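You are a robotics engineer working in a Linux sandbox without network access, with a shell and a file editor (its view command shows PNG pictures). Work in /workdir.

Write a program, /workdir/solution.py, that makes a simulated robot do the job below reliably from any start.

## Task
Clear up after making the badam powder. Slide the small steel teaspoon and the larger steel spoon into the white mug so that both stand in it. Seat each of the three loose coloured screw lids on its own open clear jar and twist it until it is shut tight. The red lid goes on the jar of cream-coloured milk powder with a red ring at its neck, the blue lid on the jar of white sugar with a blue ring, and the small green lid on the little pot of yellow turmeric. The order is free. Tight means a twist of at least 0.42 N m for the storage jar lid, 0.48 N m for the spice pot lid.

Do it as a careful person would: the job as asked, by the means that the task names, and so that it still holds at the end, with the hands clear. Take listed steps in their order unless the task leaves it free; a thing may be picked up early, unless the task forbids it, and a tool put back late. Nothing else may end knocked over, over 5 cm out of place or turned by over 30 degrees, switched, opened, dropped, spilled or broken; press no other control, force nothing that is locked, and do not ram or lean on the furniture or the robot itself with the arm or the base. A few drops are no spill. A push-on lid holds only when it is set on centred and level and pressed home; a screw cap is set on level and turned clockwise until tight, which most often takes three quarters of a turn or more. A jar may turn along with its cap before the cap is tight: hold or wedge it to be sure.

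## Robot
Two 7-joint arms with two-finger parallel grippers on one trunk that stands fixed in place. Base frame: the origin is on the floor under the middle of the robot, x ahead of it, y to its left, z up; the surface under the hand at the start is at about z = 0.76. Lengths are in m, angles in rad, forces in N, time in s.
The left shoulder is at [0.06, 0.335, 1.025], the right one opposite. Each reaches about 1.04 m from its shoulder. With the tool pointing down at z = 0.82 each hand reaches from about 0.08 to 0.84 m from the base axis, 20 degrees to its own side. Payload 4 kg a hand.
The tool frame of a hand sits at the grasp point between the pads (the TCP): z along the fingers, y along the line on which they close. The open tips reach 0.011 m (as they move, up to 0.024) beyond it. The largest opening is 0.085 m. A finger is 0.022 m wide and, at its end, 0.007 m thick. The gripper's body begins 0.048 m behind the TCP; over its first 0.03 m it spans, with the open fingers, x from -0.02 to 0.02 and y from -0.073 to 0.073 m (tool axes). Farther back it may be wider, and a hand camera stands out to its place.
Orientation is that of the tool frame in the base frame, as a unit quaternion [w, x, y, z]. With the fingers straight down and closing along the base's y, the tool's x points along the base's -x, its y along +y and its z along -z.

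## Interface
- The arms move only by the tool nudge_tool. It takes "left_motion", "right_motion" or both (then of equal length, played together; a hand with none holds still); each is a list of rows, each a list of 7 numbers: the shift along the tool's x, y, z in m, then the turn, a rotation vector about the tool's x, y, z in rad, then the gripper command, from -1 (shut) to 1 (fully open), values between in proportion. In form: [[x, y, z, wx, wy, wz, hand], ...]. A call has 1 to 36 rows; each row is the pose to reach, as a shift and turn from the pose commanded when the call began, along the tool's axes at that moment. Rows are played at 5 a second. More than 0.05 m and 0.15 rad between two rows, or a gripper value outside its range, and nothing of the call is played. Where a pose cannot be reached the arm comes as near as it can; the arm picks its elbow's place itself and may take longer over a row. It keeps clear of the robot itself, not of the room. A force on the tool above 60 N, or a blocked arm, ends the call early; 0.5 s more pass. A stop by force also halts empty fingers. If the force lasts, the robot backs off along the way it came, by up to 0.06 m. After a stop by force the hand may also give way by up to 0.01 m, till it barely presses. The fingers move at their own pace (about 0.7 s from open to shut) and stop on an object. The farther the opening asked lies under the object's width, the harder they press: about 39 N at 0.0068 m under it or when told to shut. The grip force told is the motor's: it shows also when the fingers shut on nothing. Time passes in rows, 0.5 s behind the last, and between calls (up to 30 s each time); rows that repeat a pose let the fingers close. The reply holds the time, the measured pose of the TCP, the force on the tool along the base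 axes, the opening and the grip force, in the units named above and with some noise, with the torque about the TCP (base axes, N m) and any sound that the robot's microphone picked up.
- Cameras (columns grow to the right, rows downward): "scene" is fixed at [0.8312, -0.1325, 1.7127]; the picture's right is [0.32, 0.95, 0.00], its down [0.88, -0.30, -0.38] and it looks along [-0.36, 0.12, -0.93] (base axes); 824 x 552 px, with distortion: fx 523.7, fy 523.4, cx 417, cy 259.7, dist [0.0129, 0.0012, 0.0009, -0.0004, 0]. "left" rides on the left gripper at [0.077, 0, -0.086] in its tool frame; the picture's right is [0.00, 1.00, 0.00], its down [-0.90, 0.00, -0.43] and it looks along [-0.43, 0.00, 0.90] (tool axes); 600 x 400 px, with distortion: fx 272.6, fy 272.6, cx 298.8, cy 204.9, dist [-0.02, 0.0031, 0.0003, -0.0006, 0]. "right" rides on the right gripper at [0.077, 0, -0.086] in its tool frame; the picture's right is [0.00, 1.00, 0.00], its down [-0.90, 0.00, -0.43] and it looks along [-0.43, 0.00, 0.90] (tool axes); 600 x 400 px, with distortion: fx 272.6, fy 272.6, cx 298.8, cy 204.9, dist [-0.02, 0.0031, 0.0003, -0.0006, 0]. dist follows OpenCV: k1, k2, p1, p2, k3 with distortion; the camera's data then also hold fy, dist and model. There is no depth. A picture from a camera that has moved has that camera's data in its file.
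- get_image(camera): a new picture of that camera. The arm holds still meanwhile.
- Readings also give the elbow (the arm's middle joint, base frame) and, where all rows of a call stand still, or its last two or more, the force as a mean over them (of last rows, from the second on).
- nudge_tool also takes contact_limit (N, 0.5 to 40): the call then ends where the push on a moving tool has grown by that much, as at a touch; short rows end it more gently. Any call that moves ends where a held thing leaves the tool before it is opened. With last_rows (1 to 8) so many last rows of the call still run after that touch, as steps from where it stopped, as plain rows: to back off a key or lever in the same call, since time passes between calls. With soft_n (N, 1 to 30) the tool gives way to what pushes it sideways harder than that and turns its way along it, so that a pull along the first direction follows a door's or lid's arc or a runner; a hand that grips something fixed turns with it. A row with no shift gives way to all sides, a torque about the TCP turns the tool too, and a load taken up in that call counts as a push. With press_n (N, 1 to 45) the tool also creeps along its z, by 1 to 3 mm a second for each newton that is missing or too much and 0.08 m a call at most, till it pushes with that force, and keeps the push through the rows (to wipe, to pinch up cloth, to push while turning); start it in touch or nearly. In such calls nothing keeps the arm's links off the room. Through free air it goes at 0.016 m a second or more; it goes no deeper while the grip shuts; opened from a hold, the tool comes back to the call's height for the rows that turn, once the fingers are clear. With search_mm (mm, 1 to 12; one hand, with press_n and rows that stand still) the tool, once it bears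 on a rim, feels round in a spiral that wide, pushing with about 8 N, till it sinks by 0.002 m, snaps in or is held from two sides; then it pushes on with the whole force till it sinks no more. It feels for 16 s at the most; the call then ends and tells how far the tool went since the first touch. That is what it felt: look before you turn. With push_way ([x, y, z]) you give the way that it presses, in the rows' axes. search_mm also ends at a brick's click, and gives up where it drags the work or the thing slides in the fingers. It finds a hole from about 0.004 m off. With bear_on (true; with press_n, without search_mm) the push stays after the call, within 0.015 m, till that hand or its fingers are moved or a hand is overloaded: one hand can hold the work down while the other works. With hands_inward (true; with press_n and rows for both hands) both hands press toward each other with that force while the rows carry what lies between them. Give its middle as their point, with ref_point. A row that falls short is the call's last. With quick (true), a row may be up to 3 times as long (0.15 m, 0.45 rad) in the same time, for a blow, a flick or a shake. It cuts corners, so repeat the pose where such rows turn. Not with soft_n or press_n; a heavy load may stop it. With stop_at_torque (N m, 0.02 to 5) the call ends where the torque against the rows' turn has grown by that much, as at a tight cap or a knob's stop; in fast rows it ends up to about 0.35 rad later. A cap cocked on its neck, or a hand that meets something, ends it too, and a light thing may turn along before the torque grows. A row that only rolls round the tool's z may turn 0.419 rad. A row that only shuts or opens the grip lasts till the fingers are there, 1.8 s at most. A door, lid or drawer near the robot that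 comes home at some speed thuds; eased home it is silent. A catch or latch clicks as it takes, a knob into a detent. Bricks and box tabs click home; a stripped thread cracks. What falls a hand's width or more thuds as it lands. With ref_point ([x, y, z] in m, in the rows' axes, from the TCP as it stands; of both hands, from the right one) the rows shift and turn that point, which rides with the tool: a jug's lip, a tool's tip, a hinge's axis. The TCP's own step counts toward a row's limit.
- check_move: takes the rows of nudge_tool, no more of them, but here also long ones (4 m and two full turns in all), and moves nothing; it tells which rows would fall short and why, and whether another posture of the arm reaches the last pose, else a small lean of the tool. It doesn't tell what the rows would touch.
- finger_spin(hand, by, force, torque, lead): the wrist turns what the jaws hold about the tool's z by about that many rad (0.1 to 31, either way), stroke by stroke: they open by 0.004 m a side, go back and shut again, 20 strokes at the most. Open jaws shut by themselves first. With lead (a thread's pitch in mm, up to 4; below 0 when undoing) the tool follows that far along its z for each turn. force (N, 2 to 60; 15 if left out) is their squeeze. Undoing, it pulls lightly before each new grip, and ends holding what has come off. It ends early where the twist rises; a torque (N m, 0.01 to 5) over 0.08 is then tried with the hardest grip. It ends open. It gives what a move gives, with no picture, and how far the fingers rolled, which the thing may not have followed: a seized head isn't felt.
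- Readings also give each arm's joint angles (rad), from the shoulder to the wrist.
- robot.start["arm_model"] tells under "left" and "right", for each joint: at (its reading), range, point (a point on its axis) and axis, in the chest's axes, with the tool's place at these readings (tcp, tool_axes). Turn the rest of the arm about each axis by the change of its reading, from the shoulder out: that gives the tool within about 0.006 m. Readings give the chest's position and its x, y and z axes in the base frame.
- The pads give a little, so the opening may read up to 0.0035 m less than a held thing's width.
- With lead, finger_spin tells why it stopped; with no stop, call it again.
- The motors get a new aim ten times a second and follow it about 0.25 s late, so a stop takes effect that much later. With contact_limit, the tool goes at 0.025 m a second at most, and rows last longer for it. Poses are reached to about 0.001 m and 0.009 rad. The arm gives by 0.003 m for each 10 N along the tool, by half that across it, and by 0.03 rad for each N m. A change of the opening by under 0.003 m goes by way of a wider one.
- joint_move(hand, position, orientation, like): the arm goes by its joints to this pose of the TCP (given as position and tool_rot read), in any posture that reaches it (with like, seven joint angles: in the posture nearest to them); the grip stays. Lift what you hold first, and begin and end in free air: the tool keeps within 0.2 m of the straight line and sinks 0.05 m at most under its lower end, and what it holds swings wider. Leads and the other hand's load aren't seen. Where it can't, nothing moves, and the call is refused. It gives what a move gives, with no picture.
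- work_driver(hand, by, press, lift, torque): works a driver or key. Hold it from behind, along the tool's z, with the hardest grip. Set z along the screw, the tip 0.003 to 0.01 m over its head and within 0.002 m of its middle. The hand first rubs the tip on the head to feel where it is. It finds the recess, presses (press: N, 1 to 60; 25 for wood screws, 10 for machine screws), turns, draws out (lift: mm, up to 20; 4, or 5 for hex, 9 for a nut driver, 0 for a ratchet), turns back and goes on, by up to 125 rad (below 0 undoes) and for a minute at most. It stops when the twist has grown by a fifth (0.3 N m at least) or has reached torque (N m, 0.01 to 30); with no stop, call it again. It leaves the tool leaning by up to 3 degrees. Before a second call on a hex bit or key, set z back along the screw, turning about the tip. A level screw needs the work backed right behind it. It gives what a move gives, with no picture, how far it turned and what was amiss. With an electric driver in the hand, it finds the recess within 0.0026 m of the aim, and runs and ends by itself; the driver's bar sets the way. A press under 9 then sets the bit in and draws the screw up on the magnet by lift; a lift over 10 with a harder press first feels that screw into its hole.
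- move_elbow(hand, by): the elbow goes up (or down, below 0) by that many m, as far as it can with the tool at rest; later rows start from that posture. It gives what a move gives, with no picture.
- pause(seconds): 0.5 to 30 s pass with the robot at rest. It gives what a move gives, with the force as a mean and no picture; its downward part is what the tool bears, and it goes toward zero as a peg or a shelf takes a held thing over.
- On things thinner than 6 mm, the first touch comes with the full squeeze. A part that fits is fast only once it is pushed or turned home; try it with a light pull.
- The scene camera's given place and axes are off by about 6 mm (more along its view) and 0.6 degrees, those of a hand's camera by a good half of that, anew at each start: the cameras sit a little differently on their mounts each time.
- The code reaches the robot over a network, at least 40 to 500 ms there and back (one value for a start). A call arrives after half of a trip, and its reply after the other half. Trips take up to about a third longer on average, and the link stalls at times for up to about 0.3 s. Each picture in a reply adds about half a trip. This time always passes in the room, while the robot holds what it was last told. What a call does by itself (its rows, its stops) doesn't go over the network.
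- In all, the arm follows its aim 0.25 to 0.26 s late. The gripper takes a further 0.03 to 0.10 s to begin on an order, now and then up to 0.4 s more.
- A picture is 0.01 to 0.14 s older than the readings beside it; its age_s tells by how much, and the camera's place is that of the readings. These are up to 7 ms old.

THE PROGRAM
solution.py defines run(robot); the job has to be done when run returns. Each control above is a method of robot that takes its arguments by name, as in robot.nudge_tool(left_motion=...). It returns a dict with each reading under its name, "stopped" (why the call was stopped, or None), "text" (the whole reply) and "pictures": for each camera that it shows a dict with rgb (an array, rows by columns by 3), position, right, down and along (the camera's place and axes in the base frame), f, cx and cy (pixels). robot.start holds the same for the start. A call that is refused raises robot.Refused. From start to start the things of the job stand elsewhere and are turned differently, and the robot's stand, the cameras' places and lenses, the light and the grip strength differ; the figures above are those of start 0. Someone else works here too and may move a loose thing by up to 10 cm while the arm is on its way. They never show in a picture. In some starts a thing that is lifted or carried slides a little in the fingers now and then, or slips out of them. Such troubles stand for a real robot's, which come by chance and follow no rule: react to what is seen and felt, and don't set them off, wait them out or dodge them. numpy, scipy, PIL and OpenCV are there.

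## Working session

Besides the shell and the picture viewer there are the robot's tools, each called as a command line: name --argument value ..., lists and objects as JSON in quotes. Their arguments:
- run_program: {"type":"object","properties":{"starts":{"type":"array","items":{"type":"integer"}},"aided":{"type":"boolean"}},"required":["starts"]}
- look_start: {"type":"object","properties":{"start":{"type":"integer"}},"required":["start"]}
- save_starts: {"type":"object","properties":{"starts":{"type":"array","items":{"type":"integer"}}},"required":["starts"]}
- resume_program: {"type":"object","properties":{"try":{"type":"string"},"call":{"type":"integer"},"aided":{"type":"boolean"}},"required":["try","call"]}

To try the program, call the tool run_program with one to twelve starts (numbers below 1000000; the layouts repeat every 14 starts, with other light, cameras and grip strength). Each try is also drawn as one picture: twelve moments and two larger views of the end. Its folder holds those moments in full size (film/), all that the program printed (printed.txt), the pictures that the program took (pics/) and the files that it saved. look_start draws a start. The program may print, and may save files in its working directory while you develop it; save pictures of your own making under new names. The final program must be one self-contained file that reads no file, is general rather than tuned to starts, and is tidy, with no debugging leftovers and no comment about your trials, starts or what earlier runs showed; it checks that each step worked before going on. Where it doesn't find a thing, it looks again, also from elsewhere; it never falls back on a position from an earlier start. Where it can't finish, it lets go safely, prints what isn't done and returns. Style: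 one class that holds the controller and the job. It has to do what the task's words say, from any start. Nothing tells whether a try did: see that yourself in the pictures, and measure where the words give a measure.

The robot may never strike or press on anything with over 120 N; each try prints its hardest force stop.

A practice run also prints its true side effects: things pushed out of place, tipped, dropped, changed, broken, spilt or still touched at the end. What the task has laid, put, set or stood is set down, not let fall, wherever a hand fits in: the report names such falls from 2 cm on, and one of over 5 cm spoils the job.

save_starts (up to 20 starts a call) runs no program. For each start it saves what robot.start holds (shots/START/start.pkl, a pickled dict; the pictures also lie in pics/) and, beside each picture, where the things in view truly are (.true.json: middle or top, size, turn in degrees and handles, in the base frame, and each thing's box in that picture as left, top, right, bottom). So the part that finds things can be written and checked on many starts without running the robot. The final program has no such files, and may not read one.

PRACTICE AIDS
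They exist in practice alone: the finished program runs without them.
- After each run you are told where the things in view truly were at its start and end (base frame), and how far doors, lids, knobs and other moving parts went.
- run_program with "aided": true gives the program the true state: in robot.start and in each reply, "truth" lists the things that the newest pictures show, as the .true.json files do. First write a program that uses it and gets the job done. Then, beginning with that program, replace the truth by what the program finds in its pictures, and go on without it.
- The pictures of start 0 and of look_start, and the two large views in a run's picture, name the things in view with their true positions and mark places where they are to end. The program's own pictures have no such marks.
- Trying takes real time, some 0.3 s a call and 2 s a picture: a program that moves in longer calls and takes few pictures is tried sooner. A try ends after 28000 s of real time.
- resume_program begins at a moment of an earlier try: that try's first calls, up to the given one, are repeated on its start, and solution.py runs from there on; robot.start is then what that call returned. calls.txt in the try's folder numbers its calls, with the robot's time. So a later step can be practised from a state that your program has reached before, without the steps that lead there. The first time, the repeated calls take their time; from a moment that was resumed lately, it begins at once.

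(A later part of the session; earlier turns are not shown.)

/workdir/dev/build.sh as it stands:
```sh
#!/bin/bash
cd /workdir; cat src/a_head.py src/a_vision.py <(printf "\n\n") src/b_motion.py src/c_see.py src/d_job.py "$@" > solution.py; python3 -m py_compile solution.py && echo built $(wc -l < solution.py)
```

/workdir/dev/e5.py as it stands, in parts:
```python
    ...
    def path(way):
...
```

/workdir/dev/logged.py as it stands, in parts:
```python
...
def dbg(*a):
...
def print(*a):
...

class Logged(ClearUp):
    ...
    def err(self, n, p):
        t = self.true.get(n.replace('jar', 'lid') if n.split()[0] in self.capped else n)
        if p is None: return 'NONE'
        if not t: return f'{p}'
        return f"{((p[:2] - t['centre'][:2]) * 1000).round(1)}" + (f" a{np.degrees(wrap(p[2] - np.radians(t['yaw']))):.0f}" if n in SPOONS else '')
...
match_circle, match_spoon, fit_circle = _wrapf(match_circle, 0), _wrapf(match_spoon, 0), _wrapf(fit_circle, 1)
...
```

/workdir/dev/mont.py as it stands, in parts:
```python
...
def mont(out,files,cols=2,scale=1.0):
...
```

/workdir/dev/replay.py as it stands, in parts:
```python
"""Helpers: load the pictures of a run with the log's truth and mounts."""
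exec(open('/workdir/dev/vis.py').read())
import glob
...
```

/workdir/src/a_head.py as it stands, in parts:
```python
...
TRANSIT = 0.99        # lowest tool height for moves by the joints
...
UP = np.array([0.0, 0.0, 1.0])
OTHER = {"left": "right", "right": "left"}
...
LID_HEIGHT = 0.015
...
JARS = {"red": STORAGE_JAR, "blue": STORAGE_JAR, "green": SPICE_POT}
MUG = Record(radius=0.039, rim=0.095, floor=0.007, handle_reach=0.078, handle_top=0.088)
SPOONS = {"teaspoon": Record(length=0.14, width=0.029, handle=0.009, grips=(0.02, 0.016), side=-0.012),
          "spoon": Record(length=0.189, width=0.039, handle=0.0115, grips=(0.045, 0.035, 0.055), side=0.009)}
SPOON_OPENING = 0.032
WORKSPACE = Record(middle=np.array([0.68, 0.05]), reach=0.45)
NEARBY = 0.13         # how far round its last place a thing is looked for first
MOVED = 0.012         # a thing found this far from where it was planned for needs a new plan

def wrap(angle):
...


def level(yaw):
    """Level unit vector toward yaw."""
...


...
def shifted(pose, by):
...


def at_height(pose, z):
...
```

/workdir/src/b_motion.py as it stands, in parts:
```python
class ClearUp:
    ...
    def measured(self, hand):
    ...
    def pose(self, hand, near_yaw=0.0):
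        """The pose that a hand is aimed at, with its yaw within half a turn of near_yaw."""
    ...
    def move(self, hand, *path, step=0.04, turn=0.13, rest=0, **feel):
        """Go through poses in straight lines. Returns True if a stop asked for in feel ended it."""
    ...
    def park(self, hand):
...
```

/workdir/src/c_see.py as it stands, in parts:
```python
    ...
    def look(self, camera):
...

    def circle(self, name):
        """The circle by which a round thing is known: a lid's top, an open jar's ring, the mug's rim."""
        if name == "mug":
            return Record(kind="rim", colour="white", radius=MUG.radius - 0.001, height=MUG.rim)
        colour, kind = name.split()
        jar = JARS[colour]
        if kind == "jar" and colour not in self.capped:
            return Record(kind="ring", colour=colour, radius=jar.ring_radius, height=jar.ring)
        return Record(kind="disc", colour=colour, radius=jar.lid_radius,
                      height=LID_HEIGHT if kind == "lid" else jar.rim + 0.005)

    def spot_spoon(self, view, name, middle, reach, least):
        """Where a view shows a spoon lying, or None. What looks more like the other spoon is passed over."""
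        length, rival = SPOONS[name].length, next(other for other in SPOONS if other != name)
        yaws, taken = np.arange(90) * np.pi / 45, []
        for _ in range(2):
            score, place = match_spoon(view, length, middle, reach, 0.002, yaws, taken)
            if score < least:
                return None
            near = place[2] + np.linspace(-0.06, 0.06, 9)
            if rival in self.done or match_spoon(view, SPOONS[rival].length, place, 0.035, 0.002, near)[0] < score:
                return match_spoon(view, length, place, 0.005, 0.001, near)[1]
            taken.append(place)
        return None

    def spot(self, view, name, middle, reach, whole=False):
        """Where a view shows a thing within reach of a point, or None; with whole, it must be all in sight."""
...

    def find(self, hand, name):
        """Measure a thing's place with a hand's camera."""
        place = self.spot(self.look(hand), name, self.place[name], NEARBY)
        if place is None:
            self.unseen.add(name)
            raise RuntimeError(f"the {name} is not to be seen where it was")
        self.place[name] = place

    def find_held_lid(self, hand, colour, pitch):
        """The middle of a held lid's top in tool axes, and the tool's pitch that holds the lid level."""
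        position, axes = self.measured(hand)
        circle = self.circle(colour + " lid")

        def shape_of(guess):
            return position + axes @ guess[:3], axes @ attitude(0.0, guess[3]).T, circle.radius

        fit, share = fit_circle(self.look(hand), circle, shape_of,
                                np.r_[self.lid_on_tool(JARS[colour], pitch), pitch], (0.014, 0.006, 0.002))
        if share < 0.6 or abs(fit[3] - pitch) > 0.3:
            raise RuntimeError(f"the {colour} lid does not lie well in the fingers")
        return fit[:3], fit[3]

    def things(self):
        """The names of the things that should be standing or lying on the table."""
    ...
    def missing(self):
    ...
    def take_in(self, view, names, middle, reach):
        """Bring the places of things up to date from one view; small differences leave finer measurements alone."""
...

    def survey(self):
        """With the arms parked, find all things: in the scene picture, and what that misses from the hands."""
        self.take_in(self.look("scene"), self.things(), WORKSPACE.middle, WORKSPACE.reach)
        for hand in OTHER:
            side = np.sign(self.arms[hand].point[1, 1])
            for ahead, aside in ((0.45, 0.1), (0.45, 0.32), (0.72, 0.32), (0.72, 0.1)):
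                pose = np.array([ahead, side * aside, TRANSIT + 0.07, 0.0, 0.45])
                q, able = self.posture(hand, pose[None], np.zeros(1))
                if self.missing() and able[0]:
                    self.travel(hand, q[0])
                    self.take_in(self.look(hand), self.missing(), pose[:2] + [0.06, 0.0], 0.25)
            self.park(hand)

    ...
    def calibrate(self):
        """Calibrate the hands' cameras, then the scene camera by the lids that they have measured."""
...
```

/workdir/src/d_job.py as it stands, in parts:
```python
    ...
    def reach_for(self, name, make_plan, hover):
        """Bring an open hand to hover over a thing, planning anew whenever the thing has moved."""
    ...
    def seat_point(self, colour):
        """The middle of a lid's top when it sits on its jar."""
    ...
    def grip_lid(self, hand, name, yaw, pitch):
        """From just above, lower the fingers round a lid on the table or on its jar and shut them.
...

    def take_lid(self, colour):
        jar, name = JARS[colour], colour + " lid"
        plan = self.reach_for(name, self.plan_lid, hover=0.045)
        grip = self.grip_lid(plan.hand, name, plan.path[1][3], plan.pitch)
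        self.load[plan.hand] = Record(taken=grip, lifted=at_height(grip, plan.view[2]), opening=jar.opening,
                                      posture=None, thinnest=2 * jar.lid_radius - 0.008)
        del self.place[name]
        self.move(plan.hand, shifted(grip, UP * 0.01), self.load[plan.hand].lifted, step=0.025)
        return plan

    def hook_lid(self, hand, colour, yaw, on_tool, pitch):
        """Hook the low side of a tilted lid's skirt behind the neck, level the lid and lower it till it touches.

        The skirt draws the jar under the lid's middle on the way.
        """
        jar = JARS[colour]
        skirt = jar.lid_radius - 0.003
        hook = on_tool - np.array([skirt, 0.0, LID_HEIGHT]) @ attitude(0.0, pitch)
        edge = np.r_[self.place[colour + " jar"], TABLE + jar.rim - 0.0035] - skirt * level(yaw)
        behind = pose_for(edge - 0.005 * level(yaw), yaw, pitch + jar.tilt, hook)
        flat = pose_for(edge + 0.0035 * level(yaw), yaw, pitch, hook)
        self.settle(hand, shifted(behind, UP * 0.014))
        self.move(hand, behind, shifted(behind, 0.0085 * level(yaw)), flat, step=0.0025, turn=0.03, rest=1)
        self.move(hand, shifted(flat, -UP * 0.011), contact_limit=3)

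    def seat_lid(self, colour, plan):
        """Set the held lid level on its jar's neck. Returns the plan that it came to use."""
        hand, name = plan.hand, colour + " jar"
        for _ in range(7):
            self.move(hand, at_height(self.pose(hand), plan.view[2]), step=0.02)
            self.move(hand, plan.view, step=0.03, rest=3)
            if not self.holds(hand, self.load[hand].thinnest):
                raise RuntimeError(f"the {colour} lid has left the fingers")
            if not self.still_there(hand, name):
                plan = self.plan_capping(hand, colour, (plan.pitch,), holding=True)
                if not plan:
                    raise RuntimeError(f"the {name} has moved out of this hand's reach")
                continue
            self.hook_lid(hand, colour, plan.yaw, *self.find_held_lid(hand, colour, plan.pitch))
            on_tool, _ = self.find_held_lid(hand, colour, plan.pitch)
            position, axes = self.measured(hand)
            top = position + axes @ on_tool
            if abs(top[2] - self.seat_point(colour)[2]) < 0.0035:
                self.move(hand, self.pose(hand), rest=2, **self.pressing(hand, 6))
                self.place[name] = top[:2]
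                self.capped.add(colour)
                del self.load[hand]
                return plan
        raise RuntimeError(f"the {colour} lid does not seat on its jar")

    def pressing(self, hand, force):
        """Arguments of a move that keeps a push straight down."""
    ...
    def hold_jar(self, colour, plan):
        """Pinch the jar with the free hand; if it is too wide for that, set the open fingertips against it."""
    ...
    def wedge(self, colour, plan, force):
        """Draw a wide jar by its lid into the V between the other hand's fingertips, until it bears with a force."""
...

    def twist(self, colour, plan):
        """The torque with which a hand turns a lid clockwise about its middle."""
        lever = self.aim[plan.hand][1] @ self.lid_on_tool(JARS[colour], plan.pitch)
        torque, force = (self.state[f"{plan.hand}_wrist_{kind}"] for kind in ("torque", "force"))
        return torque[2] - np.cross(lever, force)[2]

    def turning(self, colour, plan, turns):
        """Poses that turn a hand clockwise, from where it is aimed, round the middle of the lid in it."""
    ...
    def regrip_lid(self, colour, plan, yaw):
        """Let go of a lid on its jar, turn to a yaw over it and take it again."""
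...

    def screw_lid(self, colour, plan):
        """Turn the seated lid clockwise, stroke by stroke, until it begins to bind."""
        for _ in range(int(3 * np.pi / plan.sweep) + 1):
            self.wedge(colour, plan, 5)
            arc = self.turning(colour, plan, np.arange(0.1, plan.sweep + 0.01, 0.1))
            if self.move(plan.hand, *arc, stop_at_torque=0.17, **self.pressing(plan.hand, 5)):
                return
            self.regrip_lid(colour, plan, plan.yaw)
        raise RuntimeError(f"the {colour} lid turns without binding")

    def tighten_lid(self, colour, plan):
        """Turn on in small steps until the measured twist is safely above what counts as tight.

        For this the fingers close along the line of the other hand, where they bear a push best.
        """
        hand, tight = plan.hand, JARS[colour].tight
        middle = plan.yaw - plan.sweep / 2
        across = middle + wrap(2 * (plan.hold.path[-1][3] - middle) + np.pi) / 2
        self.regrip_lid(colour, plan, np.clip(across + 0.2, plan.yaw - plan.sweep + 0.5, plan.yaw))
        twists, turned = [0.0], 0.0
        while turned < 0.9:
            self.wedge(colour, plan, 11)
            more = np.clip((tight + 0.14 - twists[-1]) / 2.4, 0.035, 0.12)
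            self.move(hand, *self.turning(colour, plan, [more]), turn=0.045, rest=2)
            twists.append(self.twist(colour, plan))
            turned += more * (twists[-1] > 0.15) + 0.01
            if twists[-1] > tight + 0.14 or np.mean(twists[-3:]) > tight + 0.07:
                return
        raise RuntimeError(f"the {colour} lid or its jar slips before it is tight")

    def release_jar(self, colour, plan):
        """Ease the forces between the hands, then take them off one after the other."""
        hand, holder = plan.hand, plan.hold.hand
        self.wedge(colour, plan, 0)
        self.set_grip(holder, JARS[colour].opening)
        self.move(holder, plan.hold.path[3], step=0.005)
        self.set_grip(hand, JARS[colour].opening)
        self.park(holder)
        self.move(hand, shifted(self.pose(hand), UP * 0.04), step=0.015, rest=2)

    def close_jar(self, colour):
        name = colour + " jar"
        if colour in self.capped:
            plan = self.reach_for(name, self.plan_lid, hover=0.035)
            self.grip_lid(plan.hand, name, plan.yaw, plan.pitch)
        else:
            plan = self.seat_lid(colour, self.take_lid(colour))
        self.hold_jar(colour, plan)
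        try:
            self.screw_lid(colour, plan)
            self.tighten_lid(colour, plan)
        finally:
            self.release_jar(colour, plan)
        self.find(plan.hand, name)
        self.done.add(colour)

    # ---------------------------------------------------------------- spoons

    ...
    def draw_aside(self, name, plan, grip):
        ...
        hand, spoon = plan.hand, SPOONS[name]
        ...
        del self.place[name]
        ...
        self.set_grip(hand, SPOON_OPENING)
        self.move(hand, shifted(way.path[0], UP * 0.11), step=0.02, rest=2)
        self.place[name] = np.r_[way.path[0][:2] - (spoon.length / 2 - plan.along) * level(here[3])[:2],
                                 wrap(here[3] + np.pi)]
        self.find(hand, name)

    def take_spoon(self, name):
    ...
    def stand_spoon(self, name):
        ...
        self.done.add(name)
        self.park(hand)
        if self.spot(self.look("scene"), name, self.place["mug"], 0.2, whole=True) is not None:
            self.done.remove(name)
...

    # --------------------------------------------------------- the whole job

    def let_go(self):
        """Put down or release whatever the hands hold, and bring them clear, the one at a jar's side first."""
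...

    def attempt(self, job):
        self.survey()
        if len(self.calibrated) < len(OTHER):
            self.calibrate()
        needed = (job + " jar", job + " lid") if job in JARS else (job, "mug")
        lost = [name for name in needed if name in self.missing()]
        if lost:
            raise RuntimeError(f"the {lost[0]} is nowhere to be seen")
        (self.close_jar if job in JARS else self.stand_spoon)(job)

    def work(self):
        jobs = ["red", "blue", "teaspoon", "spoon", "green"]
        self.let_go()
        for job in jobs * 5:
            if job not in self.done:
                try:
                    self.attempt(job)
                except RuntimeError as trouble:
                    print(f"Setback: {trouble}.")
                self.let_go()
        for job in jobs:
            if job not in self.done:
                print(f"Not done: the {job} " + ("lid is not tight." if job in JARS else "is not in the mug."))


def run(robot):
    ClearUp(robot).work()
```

```bash
cd /workdir && tail -5 runs/022_start6/calls.txt | cut -c1-200; ls runs/022_start6/pics/*.png | sed 's/.*\///' | tr '\n' ' '; echo; grep picture runs/022_start6/dbg.txt | tr '\n' ' ' | sed 's/ picture//g'
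```

```text
392 762.6 s nudge_tool
393 764.0 s nudge_tool
394 765.2 s nudge_tool
395 770.7 s joint_move
396 771.0 s get_image
000_left.png 000_right.png 000_scene.png 005_scene.png 009_left.png 011_left.png 014_left.png 016_left.png 019_left.png 024_right.png 026_right.png 029_right.png 031_right.png 034_right.png 037_scene.png 041_right.png 043_right.png 052_right.png 053_right.png 060_right.png 077_right.png 090_right.png 110_right.png 114_scene.png 118_left.png 120_left.png 129_left.png 130_left.png 136_left.png 139_left.png 140_left.png 146_left.png 159_left.png 221_scene.png 227_left.png 230_left.png 242_left.png 251_scene.png 252_scene.png 255_left.png 257_left.png 274_scene.png 277_right.png 279_right.png 288_right.png 289_right.png 294_right.png 307_right.png 317_right.png 332_right.png 336_scene.png 339_left.png 341_left.png 345_left.png 360_left.png 379_left.png 383_scene.png 386_left.png 388_left.png 401_left.png 406_scene.png 409_left.png 411_left.png 415_scene.png 418_left.png 420_left.png 432_left.png 441_scene.png 
[3] scene [6] left [8] left [10] left [12] left [14] left [18] right [20] right [22] right [24] right [26] right [28] scene [31] right [33] right [40] right [41] right [46] right [59] right [70] right [87] right [91] scene [94] left [96] left [104] left [105] left [110] left [113] left [114] left [119] left [131] left [187] scene [193] left [195] left [207] left [215] scene [216] scene [219] left [221] left [237] scene [240] right [242] right [250] right [251] right [256] right [268] right [277] right [291] right [295] scene [298] left [300] left [304] left [318] left [336] left [340] scene [343] left [345] left [358] left [362] scene [365] left [367] left [371] scene [374] left [376] left [388] left [396] scene 
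```

```bash
cd /workdir && cat > dev/picof.py <<'E'
import sys, glob, re
def picof(run, n):
    calls = [int(m.group(1)) for l in open(f'/workdir/runs/{run}/dbg.txt') for m in [re.match(r'\[(\d+)\] picture', l)] if m]
    pics = sorted(p for p in glob.glob(f'/workdir/runs/{run}/pics/*.png') if '/000_' not in p)
    return pics[calls.index(n)]
if __name__ == '__main__':
    from mont import mont
    a = sys.argv[1:]
    mont('/tmp/m.png', [picof(x.split(':')[0], int(x.split(':')[1])) for x in a], 2, 1.0)
E
cd dev && python3 picof.py 022_start6:358 022_start6:365 022_start6:367 022_start5:197
```

```text
(no output)
```

View /tmp/m.png

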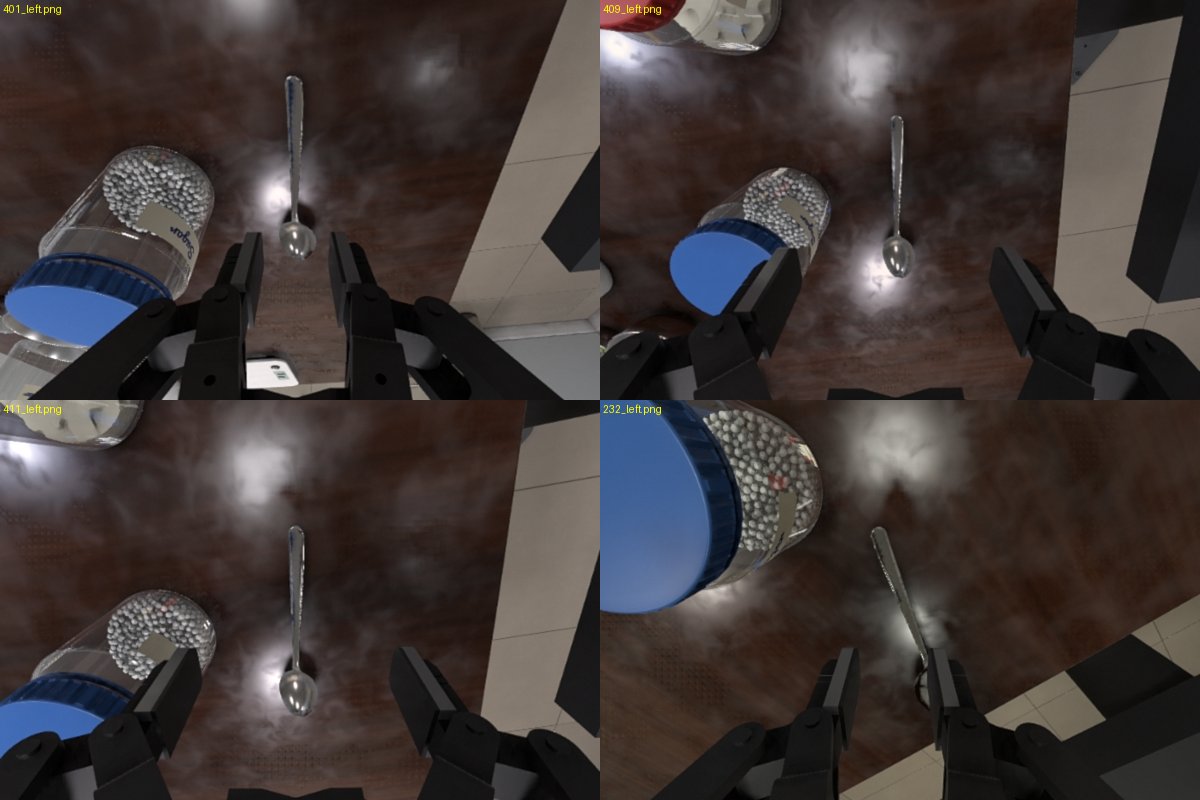

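```bash
cd /workdir && cat > dev/slides.py <<'E'
import sys, re, glob, numpy as np
for d in sorted(sum([glob.glob(f'/workdir/runs/{r}_start*') for r in sys.argv[1:]], [])):
    prev = None; out = []
    for l in open(d + '/dbg.txt'):
        if l.startswith('==='): prev = None
        m = re.match(r'\[(\d+)\] ([\d.]+) (\w+) \w p=\[([^\]]*)\].*?\| ([a-z ]+) \[([^\]]*)\] y(\S+) t(\S+) in\[([^\]]*)\]', l)
        if not m:
            if l.startswith('[') and 'picture' not in l: prev = None
            continue
        v = np.array(m.group(9).split(), float); t = float(m.group(2))
        if prev is None: t0 = t
        elif np.linalg.norm(v - prev) > 3.5: out.append(f"   [{m.group(1)}] {m.group(5)} +{tp-t0:.0f}..{t-t0:.0f}s z={m.group(4).split()[2]} {prev}->{v} t{m.group(8)}")
        prev = v; tp = t
    moved = [l.strip() for l in open(d + '/dbg.txt') if 'plan {' in l]
    print(d.split('/')[-1], len(moved)); print('\n'.join(out)) if out else None
E
python3 dev/slides.py 022
```

```text
022_start1 5
   [211] spoon +10..13s z=1.0212 [-47.   0.  16.]->[-47.   0.  20.] t77
022_start10 5
   [174] teaspoon +15..20s z=0.8861 [-51.   0.  17.]->[-50.  -1.  12.] t66
   [196] spoon +0..2s z=1.0097 [-46.  -0.  16.]->[-45.   0.  20.] t5
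022_start11 5
   [107] blue lid +4..7s z=0.918 [-0.  0.  8.]->[-1.  0.  4.] t13
   [207] spoon +11..17s z=0.9058 [-48.  -0.  19.]->[-47.  -0.  15.] t72
022_start12 6
   [214] teaspoon +8..14s z=0.8828 [-49.  -0.  17.]->[-47.  -0.  11.] t95
022_start13 8
   [120] teaspoon +2..6s z=0.9998 [-47.  -0.  17.]->[-62. -42. 225.] t176
   [161] green lid +1..3s z=0.9304 [ 0.  0. 14.]->[-0. -0. 10.] t0
   [285] teaspoon +0..2s z=0.9407 [-51.  -0.  16.]->[-34.  -6. 173.] t176
   [313] teaspoon +22..27s z=0.8821 [-49.   0.  16.]->[-43.  -0.  17.] t102
022_start14 6
022_start2 5
022_start5 6
022_start6 8
   [106] blue lid +4..6s z=0.9168 [-1. -0.  6.]->[-1. -0. -0.] t13
   [108] blue lid +8..12s z=0.8954 [-1. -0. -0.]->[-1.  0. -6.] t1
   [234] spoon +2..6s z=1.0166 [-47.  -1.  15.]->[-185.   73.  183.] t4
   [387] spoon +2..7s z=1.0517 [-55.  -0.  15.]->[-55.   4.  25.] t98
022_start7 5
   [210] spoon +11..14s z=1.0215 [-48.  -1.  20.]->[-46.   0.  23.] t79
   [211] spoon +14..20s z=0.9071 [-46.   0.  23.]->[-46.  -0.  19.] t75
022_start8 5
022_start9 5
```

```bash
cd /workdir && cat > /tmp/lat.py <<'E'
import sys, re, glob, numpy as np
for d in sorted(glob.glob(f'/workdir/runs/{sys.argv[1]}_start*')):
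    L = open(d + '/dbg.txt').read().split('\n'); out = []
    for i, l in enumerate(L):
        if "{'press_n': 6}" in l:
            held = re.search(r'err \[([^\]]*)\]', L[i-1]).group(1)
            j = next(k for k in range(i, i + 12) if 'contact_limit' in L[k])
            s = ''
            for k in (j - 1, j):
                m = re.search(r'p=\[([^\]]*)\] y=(\S+).*\| (\w+) jar \[([^\]]*)\]', L[k])
                p = np.array(m.group(1).split(), float); y = float(m.group(2)); c = np.array(m.group(4).split(','), float)
                s += f" lat {1000*((c-p)[:2] @ [-np.sin(y), np.cos(y)]):5.1f}"
            k = next(k for k in range(j, j + 12) if 'stop_at' in L[k])
            oT = re.search(r'oT=(\S+)', L[k-1]); 
            y0 = float(re.search(r'jar \[[^\]]*\] y(\S+)', L[j]).group(1)); y1 = float(re.search(r'jar \[[^\]]*\] y(\S+)', L[k]).group(1))
            out.append(f"{m.group(3):5} held err [{held}] {s} oT {oT and oT.group(1)} turn {y1-y0:.0f}")
    print(d.split('/')[-1]); print('\n'.join('   ' + o for o in out))
E
python3 /tmp/lat.py 022
```

```text
022_start1
   red   held err [-1.   0.3 -1.9]  lat  -0.8 lat  -0.2 oT 0.01 turn 0
   blue  held err [-0.6  1.3 -2.2]  lat  -0.4 lat   0.1 oT -0.06 turn 0
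   green held err [-0.5  3.2  0.6]  lat  -1.9 lat  -0.3 oT None turn 0
022_start10
   red   held err [ 1.2  0.2 -1.8]  lat  -1.4 lat  -0.4 oT 0.0 turn 0
   blue  held err [ 0.3  1.5 -2. ]  lat  -0.1 lat  -0.2 oT -0.04 turn 1
   green held err [-0.3  4.4  1.1]  lat  -2.7 lat  -2.1 oT None turn 0
022_start11
   red   held err [ 1.1  0.7 -1.7]  lat  -1.0 lat  -0.1 oT 0.01 turn -1
   blue  held err [ 1.3  0.8 -2.3]  lat  -0.0 lat   0.5 oT -0.1 turn 1
   green held err [-0.   4.1  0.7]  lat  -1.9 lat  -1.7 oT None turn 0
022_start12
   red   held err [-0.3 -0.1 -2.5]  lat  -0.9 lat   0.1 oT -0.05 turn 0
   blue  held err [-0.3  0.2 -2.2]  lat  -0.6 lat   0.2 oT 0.0 turn 0
   green held err [0.8 0.8 0.2]  lat   1.2 lat   0.9 oT None turn -1
022_start13
   blue  held err [ 0.   1.  -1.9]  lat  -0.2 lat  -0.2 oT 0.06 turn -1
   green held err [0.5 4.3 0.2]  lat  -1.3 lat  -0.8 oT None turn 0
   red   held err [-0.6  2.  -0.6]  lat  -1.7 lat   0.1 oT -0.1 turn -1
022_start14
   red   held err [-1.2  1.9 -1. ]  lat  -0.2 lat   0.2 oT 0.0 turn 0
   blue  held err [ 1.4  1.1 -1.5]  lat   3.0 lat   4.5 oT 0.23 turn -19
   green held err [-0.7  3.3 -0.4]  lat  -2.2 lat  -0.2 oT None turn 0
022_start2
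   red   held err [-0.9  2.5  0. ]  lat  -0.6 lat   0.5 oT -0.13 turn 0
   blue  held err [ 0.7  1.9 -1.8]  lat  -2.8 lat  -1.4 oT -0.09 turn 4
   green held err [0.5 4.6 0.6]  lat  -3.2 lat  -1.6 oT None turn 0
022_start5
   red   held err [-0.6  1.6 -0.4]  lat  -0.3 lat   0.6 oT -0.1 turn 0
   blue  held err [-0.2  1.7 -1.6]  lat  -2.1 lat  -1.3 oT -0.09 turn 2
   green held err [0.2 3.6 0.6]  lat  -1.5 lat  -1.4 oT None turn 0
022_start6
   red   held err [-0.2  1.7 -0.6]  lat  -0.8 lat  -0.7 oT -0.1 turn 0
   blue  held err [ 0.9  0.7 -2. ]  lat   0.1 lat  -0.4 oT -0.05 turn 2
   green held err [0.5 4.5 0.1]  lat  -2.0 lat  -1.6 oT None turn 1
022_start7
   red   held err [ 0.7  1.1 -1.4]  lat   0.2 lat   0.1 oT -0.03 turn 0
   blue  held err [ 0.7  1.7 -1.4]  lat  -0.2 lat  -0.4 oT -0.11 turn 0
   green held err [-0.7  4.   0.6]  lat  -1.7 lat  -4.4 oT None turn 0
022_start8
   red   held err [ 0.6  1.3 -1.8]  lat  -2.3 lat   0.5 oT 0.02 turn -1
   blue  held err [ 0.3  1.2 -2.3]  lat  -0.4 lat  -0.3 oT -0.11 turn 1
   green held err [-0.6  3.5 -0.8]  lat  -1.1 lat  -0.6 oT None turn 0
022_start9
   red   held err [-0.4  3.6  1. ]  lat  -0.8 lat   0.1 oT -0.03 turn -1
   blue  held err [ 0.1  0.8 -2.6]  lat  -1.7 lat  -0.9 oT -0.08 turn 1
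   green held err [0.4 5.7 1.6]  lat  -3.7 lat  -3.3 oT None turn 0
```

```bash
cd /workdir && cat > dev/ed.py <<'E'
def sub(f, a, b):
    f = '/workdir/src/' + f; s = open(f).read(); assert s.count(a) == 1, (f, a, s.count(a)); open(f, 'w').write(s.replace(a, b))
def swap(f, start, end, new):
    f = '/workdir/src/' + f; s = open(f).read(); a = s.index(start); b = s.index(end, a) if end else len(s)
    open(f, 'w').write(s[:a] + new + s[b:])
E
python3 - <<'E'
import sys; sys.path.insert(0, '/workdir/dev')
from ed import *
sub('a_head.py', 'SPOON_OPENING = 0.032\n', 'SPOON_OPENING = 0.032\nJOBS = ("red", "blue", "teaspoon", "spoon", "green")\nTRIES = 7             # for each job\n')

# ---- seeing
swap('c_see.py', '    def circle(', '    def spot_spoon(', '''    def circle(self, name):
        """The circle by which a round thing is known: a lid's top, an open jar's ring, the mug's rim."""
        if name == "mug":
            return Record(kind="rim", colour="white", radius=MUG.radius - 0.001, height=MUG.rim)
        colour, part = name.split()
        jar = JARS[colour]
        if part == "ring" or (part == "jar" and colour not in self.capped):
            return Record(kind="ring", colour=colour, radius=jar.ring_radius, height=jar.ring)
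        return Record(kind="disc", colour=colour, radius=jar.lid_radius,
                      height=LID_HEIGHT if part == "lid" else jar.rim + 0.005)

''')
swap('c_see.py', '    def find(self', '    def find_held_lid(', '''    def confirm_spoon(self, view, name):
        """A spoon's place from a view that shows it faintly but just where it is known to lie, or None."""
        known = self.place[name]
        score, place = match_spoon(view, SPOONS[name].length, known, 0.008, 0.001,
                                   known[2] + np.linspace(-0.1, 0.1, 13))
        return place if score > 0.26 else None

    def find(self, hand, name):
        """Measure a thing's place with a hand's camera."""
        view = self.look(hand)
        place = self.spot(view, name, self.place[name], NEARBY)
        if place is None and name in SPOONS:
            place = self.confirm_spoon(view, name)
        if place is None:
            self.unseen.add(name)
            raise RuntimeError(f"the {name} is not to be seen where it was")
        self.place[name] = place

''')
swap('c_see.py', '    def survey(', '        for hand in OTHER:\n            side', '''    def review(self, view):
        """Check in a view which jars bear their lids, and that no spoon lies beside the mug."""
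        for colour in JARS:
            jar = self.place.get(colour + " jar")
            if jar is None:
                continue
            if self.spot(view, colour + " top", jar, 0.03, whole=True) is not None:
                self.capped.add(colour)
                self.place.pop(colour + " lid", None)
            elif self.spot(view, colour + " ring", jar, 0.03, whole=True) is not None:
                self.capped.discard(colour)
                self.done.discard(colour)
        for name in self.done & set(SPOONS):
            if self.spot(view, name, self.place["mug"], 0.2, whole=True) is not None:
                self.done.remove(name)

    def survey(self):
        """With the arms parked, find all things: in the scene picture, and what that misses from the hands."""
        view = self.look("scene")
        self.review(view)
        self.take_in(view, self.things(), WORKSPACE.middle, WORKSPACE.reach)
''')

# ---- lids
swap('d_job.py', '    def take_lid(', '    def hook_lid(', '''    def lift_lid(self, colour, plan, grip):
        """Raise a lid, gripped at a pose, to the height at which it is carried."""
        jar = JARS[colour]
        load = Record(taken=grip, lifted=at_height(grip, plan.view[2]), opening=jar.opening, posture=None,
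                      thinnest=2 * jar.lid_radius - 0.008)
        self.load[plan.hand] = load
        self.place.pop(colour + " lid", None)
        self.capped.discard(colour)
        self.move(plan.hand, shifted(grip, UP * 0.01), load.lifted, step=0.025)

''')
sub('d_job.py', '''    def seat_lid(self, colour, plan):''', '''    def seated(self, colour, plan):
        """Whether the lid in a hand is as low as its jar's neck lets it go; if so, it is pressed home."""
        on_tool, _ = self.find_held_lid(plan.hand, colour, plan.pitch)
        position, axes = self.measured(plan.hand)
        top = position + axes @ on_tool
        if not -0.008 < top[2] - self.seat_point(colour)[2] < 0.0035:
            return False
        self.move(plan.hand, self.pose(plan.hand), rest=2, **self.pressing(plan.hand, 6))
        self.place[colour + " jar"] = top[:2]
        self.capped.add(colour)
        self.load.pop(plan.hand, None)
        return True

    def seat_lid(self, colour, plan):''')
swap('d_job.py', '''            on_tool, _ = self.find_held_lid(hand, colour, plan.pitch)
            position, axes = self.measured(hand)''', '''        raise RuntimeError(f"the {colour} lid does not seat''', '''            if self.seated(colour, plan):
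                return plan
''')
sub('d_job.py', '''    def twist(self''', '''    def centre_jar(self, colour, plan):
        """Wedge a wide jar lightly, and shift it sideways for as long as it bears on one fingertip alone."""
        left = level(plan.hold.path[-1][3] + np.pi / 2)
        for _ in range(4 * JARS[colour].wedged):
            self.wedge(colour, plan, 5)
            skew = self.state[plan.hold.hand + "_wrist_torque"][2]
            if abs(skew) < 0.14:
                break
            self.move(plan.hand, shifted(self.pose(plan.hand), -0.003 * np.sign(skew) * left), rest=2)

    def twist(self''')
swap('d_job.py', '    def screw_lid(', '    def release_jar(', '''    def screw_lid(self, colour, plan):
        """Turn the seated lid clockwise, stroke by stroke, until it binds and can be made tight."""
        for _ in range(int(3 * np.pi / plan.sweep) + 1):
            self.centre_jar(colour, plan)
            arc = self.turning(colour, plan, np.arange(0.1, plan.sweep + 0.01, 0.1))
            binds = self.move(plan.hand, *arc, stop_at_torque=0.17, **self.pressing(plan.hand, 5))
            if binds and self.tighten_lid(colour, plan):
                return
            self.regrip_lid(colour, plan, plan.yaw)
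        raise RuntimeError(f"the {colour} lid turns without binding")

    def tighten_lid(self, colour, plan):
        """Turn on in small steps until the measured twist is safely above what counts as tight.

        For this the fingers close along the line of the other hand, where they bear a push best.
        Returns False if the lid turns out to run freely still.
        """
        hand, tight = plan.hand, JARS[colour].tight
        middle = plan.yaw - plan.sweep / 2
        across = middle + wrap(2 * (plan.hold.path[-1][3] - middle) + np.pi) / 2
        self.regrip_lid(colour, plan, np.clip(across + 0.2, plan.yaw - plan.sweep + 0.6, plan.yaw))
        twists, turned = [0.0], 0.0
        while turned < (0.9 if max(twists) > 0.2 else 0.45):
            self.wedge(colour, plan, 11)
            more = np.clip((tight + 0.14 - twists[-1]) / 2.4, 0.035, 0.12)
            self.move(hand, *self.turning(colour, plan, [more]), turn=0.045, rest=2)
            twists.append(self.twist(colour, plan))
            turned += more
            if twists[-1] > tight + 0.14 or np.mean(twists[-3:]) > tight + 0.07:
                return True
        if max(twists) > 0.3:
            raise RuntimeError(f"the {colour} lid or its jar slips before it is tight")
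        return False

''')
swap('d_job.py', '    def close_jar(', '    # ---------------------------------------------------------------- spoons', '''    def close_jar(self, colour):
        """Take a lid where it lies, on the table or on its jar, seat it if need be, and screw it tight."""
        on_jar = colour in self.capped
        name = colour + (" jar" if on_jar else " lid")
        plan = self.reach_for(name, self.plan_lid, hover=0.045)
        grip = self.grip_lid(plan.hand, name, plan.path[1][3], plan.pitch)
        if not (on_jar and self.seated(colour, plan)):
            self.lift_lid(colour, plan, grip)
            plan = self.seat_lid(colour, plan)
        self.hold_jar(colour, plan)
        try:
            self.screw_lid(colour, plan)
        finally:
            self.release_jar(colour, plan)
        self.done.add(colour)

''')

# ---- spoons
sub('d_job.py', '''        self.move(hand, shifted(way.path[0], UP * 0.11), step=0.02, rest=2)
''', '''        self.move(hand, at_height(way.path[0], TRANSIT), step=0.025)
''')
sub('d_job.py', '''                                 wrap(here[3] + np.pi)]
        self.find(hand, name)
''', '''                                 wrap(here[3] + np.pi)]
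''')
swap('d_job.py', '''        self.park(hand)
        if self.spot(self.look("scene"), name''', '''
    # --------------------------------------------------------- the whole job''', '')
swap('d_job.py', '    def attempt(', '\n\ndef run(robot)', '''    def attempt(self, job):
        if len(self.calibrated) < len(OTHER):
            self.calibrate()
        needed = (job + " jar", job + " lid") if job in JARS else (job, "mug")
        lost = [name for name in needed if name in self.missing()]
        if lost:
            raise RuntimeError(f"the {lost[0]} is nowhere to be seen")
        (self.close_jar if job in JARS else self.stand_spoon)(job)

    def work(self):
        """Take the jobs in turn, with a fresh look before each and at the end."""
        tries = dict.fromkeys(JOBS, 0)
        self.let_go()
        for _ in range(TRIES * len(JOBS)):
            try:
                self.survey()
                pending = [job for job in JOBS if job not in self.done and tries[job] < TRIES]
                if not pending:
                    break
                job = min(pending, key=tries.get)
                tries[job] += 1
                self.attempt(job)
            except RuntimeError as trouble:
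                print(f"Setback: {trouble}.")
            self.let_go()
        for job in JOBS:
            if job not in self.done:
                print(f"Not done: the {job} " + ("lid is not tight." if job in JARS else "is not in the mug."))
''')
E
dev/build.sh dev/logged.py; sed -n '/def stand_spoon/,/def let_go/p' src/d_job.py
```

```text
built 1379
    def stand_spoon(self, name):
        plan = self.take_spoon(name)
        hand, load = plan.hand, self.load[plan.hand]
        for _ in range(4):
            standing = self.plan_standing(hand, name, plan.along, plan.lean)
            if not standing:
                raise RuntimeError("this hand cannot reach into the mug")
            self.travel(hand, standing.q[0], load.balls)
            if not self.holds(hand, load.thinnest):
                raise RuntimeError(f"the {name} has left the fingers")
            if not self.still_there(hand, "mug"):
                continue
            view, above, mouth, floor = self.standing_path(name, standing.tip, *standing.path[-1][3:])
            self.move(hand, above, shifted(mouth, UP * 0.01), step=0.03, rest=1)
            self.move(hand, mouth, floor, shifted(floor, -UP * 0.012), contact_limit=2)
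            if self.measured(hand)[0][2] < floor[2] + 0.025:
                break
            self.move(hand, mouth, above, view, step=0.02)
        else:
            raise RuntimeError(f"the {name} does not go into the mug")
        del self.load[hand]
        self.set_grip(hand, SPOON_OPENING)
        self.move(hand, self.pose(hand), rest=2)
        self.withdraw(hand, ["mug"])
        self.done.add(name)

    # --------------------------------------------------------- the whole job

    def let_go(self):
```

```bash
cd /workdir && python3 - <<'E'
import sys; sys.path.insert(0, '/workdir/dev')
from ed import *
sub('d_job.py', "if not -0.008 < top[2] - self.seat_point(colour)[2] < 0.0035:", "if top[2] > self.seat_point(colour)[2] + 0.0035:")
sub('d_job.py', """        The skirt draws the jar under the lid's middle on the way.
""", """        The skirt draws the jar under the lid's middle on the way. Returns whether the touch was felt.
""")
sub('d_job.py', "        self.move(hand, shifted(flat, -UP * 0.011), contact_limit=3)", "        return self.move(hand, shifted(flat, -UP * 0.015), contact_limit=3)")
sub('d_job.py', """            self.hook_lid(hand, colour, plan.yaw, *self.find_held_lid(hand, colour, plan.pitch))
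            if self.seated(colour, plan):""", """            touched = self.hook_lid(hand, colour, plan.yaw, *self.find_held_lid(hand, colour, plan.pitch))
            if touched and self.seated(colour, plan):""")
sub('c_see.py', '''            if self.spot(view, colour + " top", jar, 0.03, whole=True) is not None:
                self.capped.add(colour)
                self.place.pop(colour + " lid", None)
            elif self.spot(view, colour + " ring", jar, 0.03, whole=True) is not None:
                self.capped.discard(colour)
                self.done.discard(colour)
''', '''            if self.spot(view, colour + " ring", jar, 0.03, whole=True) is not None:
                self.capped.discard(colour)
                self.done.discard(colour)
            elif self.spot(view, colour + " top", jar, 0.03, whole=True) is not None:
                self.capped.add(colour)
                self.place.pop(colour + " lid", None)
''')
E
sed -i "s/        t = self.true.get(n.replace('jar', 'lid') if n.split()\[0\] in self.capped else n)/        t = self.true.get(n.replace('jar', 'lid') if n.split()[0] in self.capped else n) or self.true.get(n.replace('ring', 'jar').replace('top', 'lid'))/" dev/logged.py
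grep -B3 "{'press_n': 6}" runs/022_*/dbg.txt | grep contact_limit | grep -vc "stop$"; dev/build.sh dev/logged.py
```

```text
0
built 1379
```

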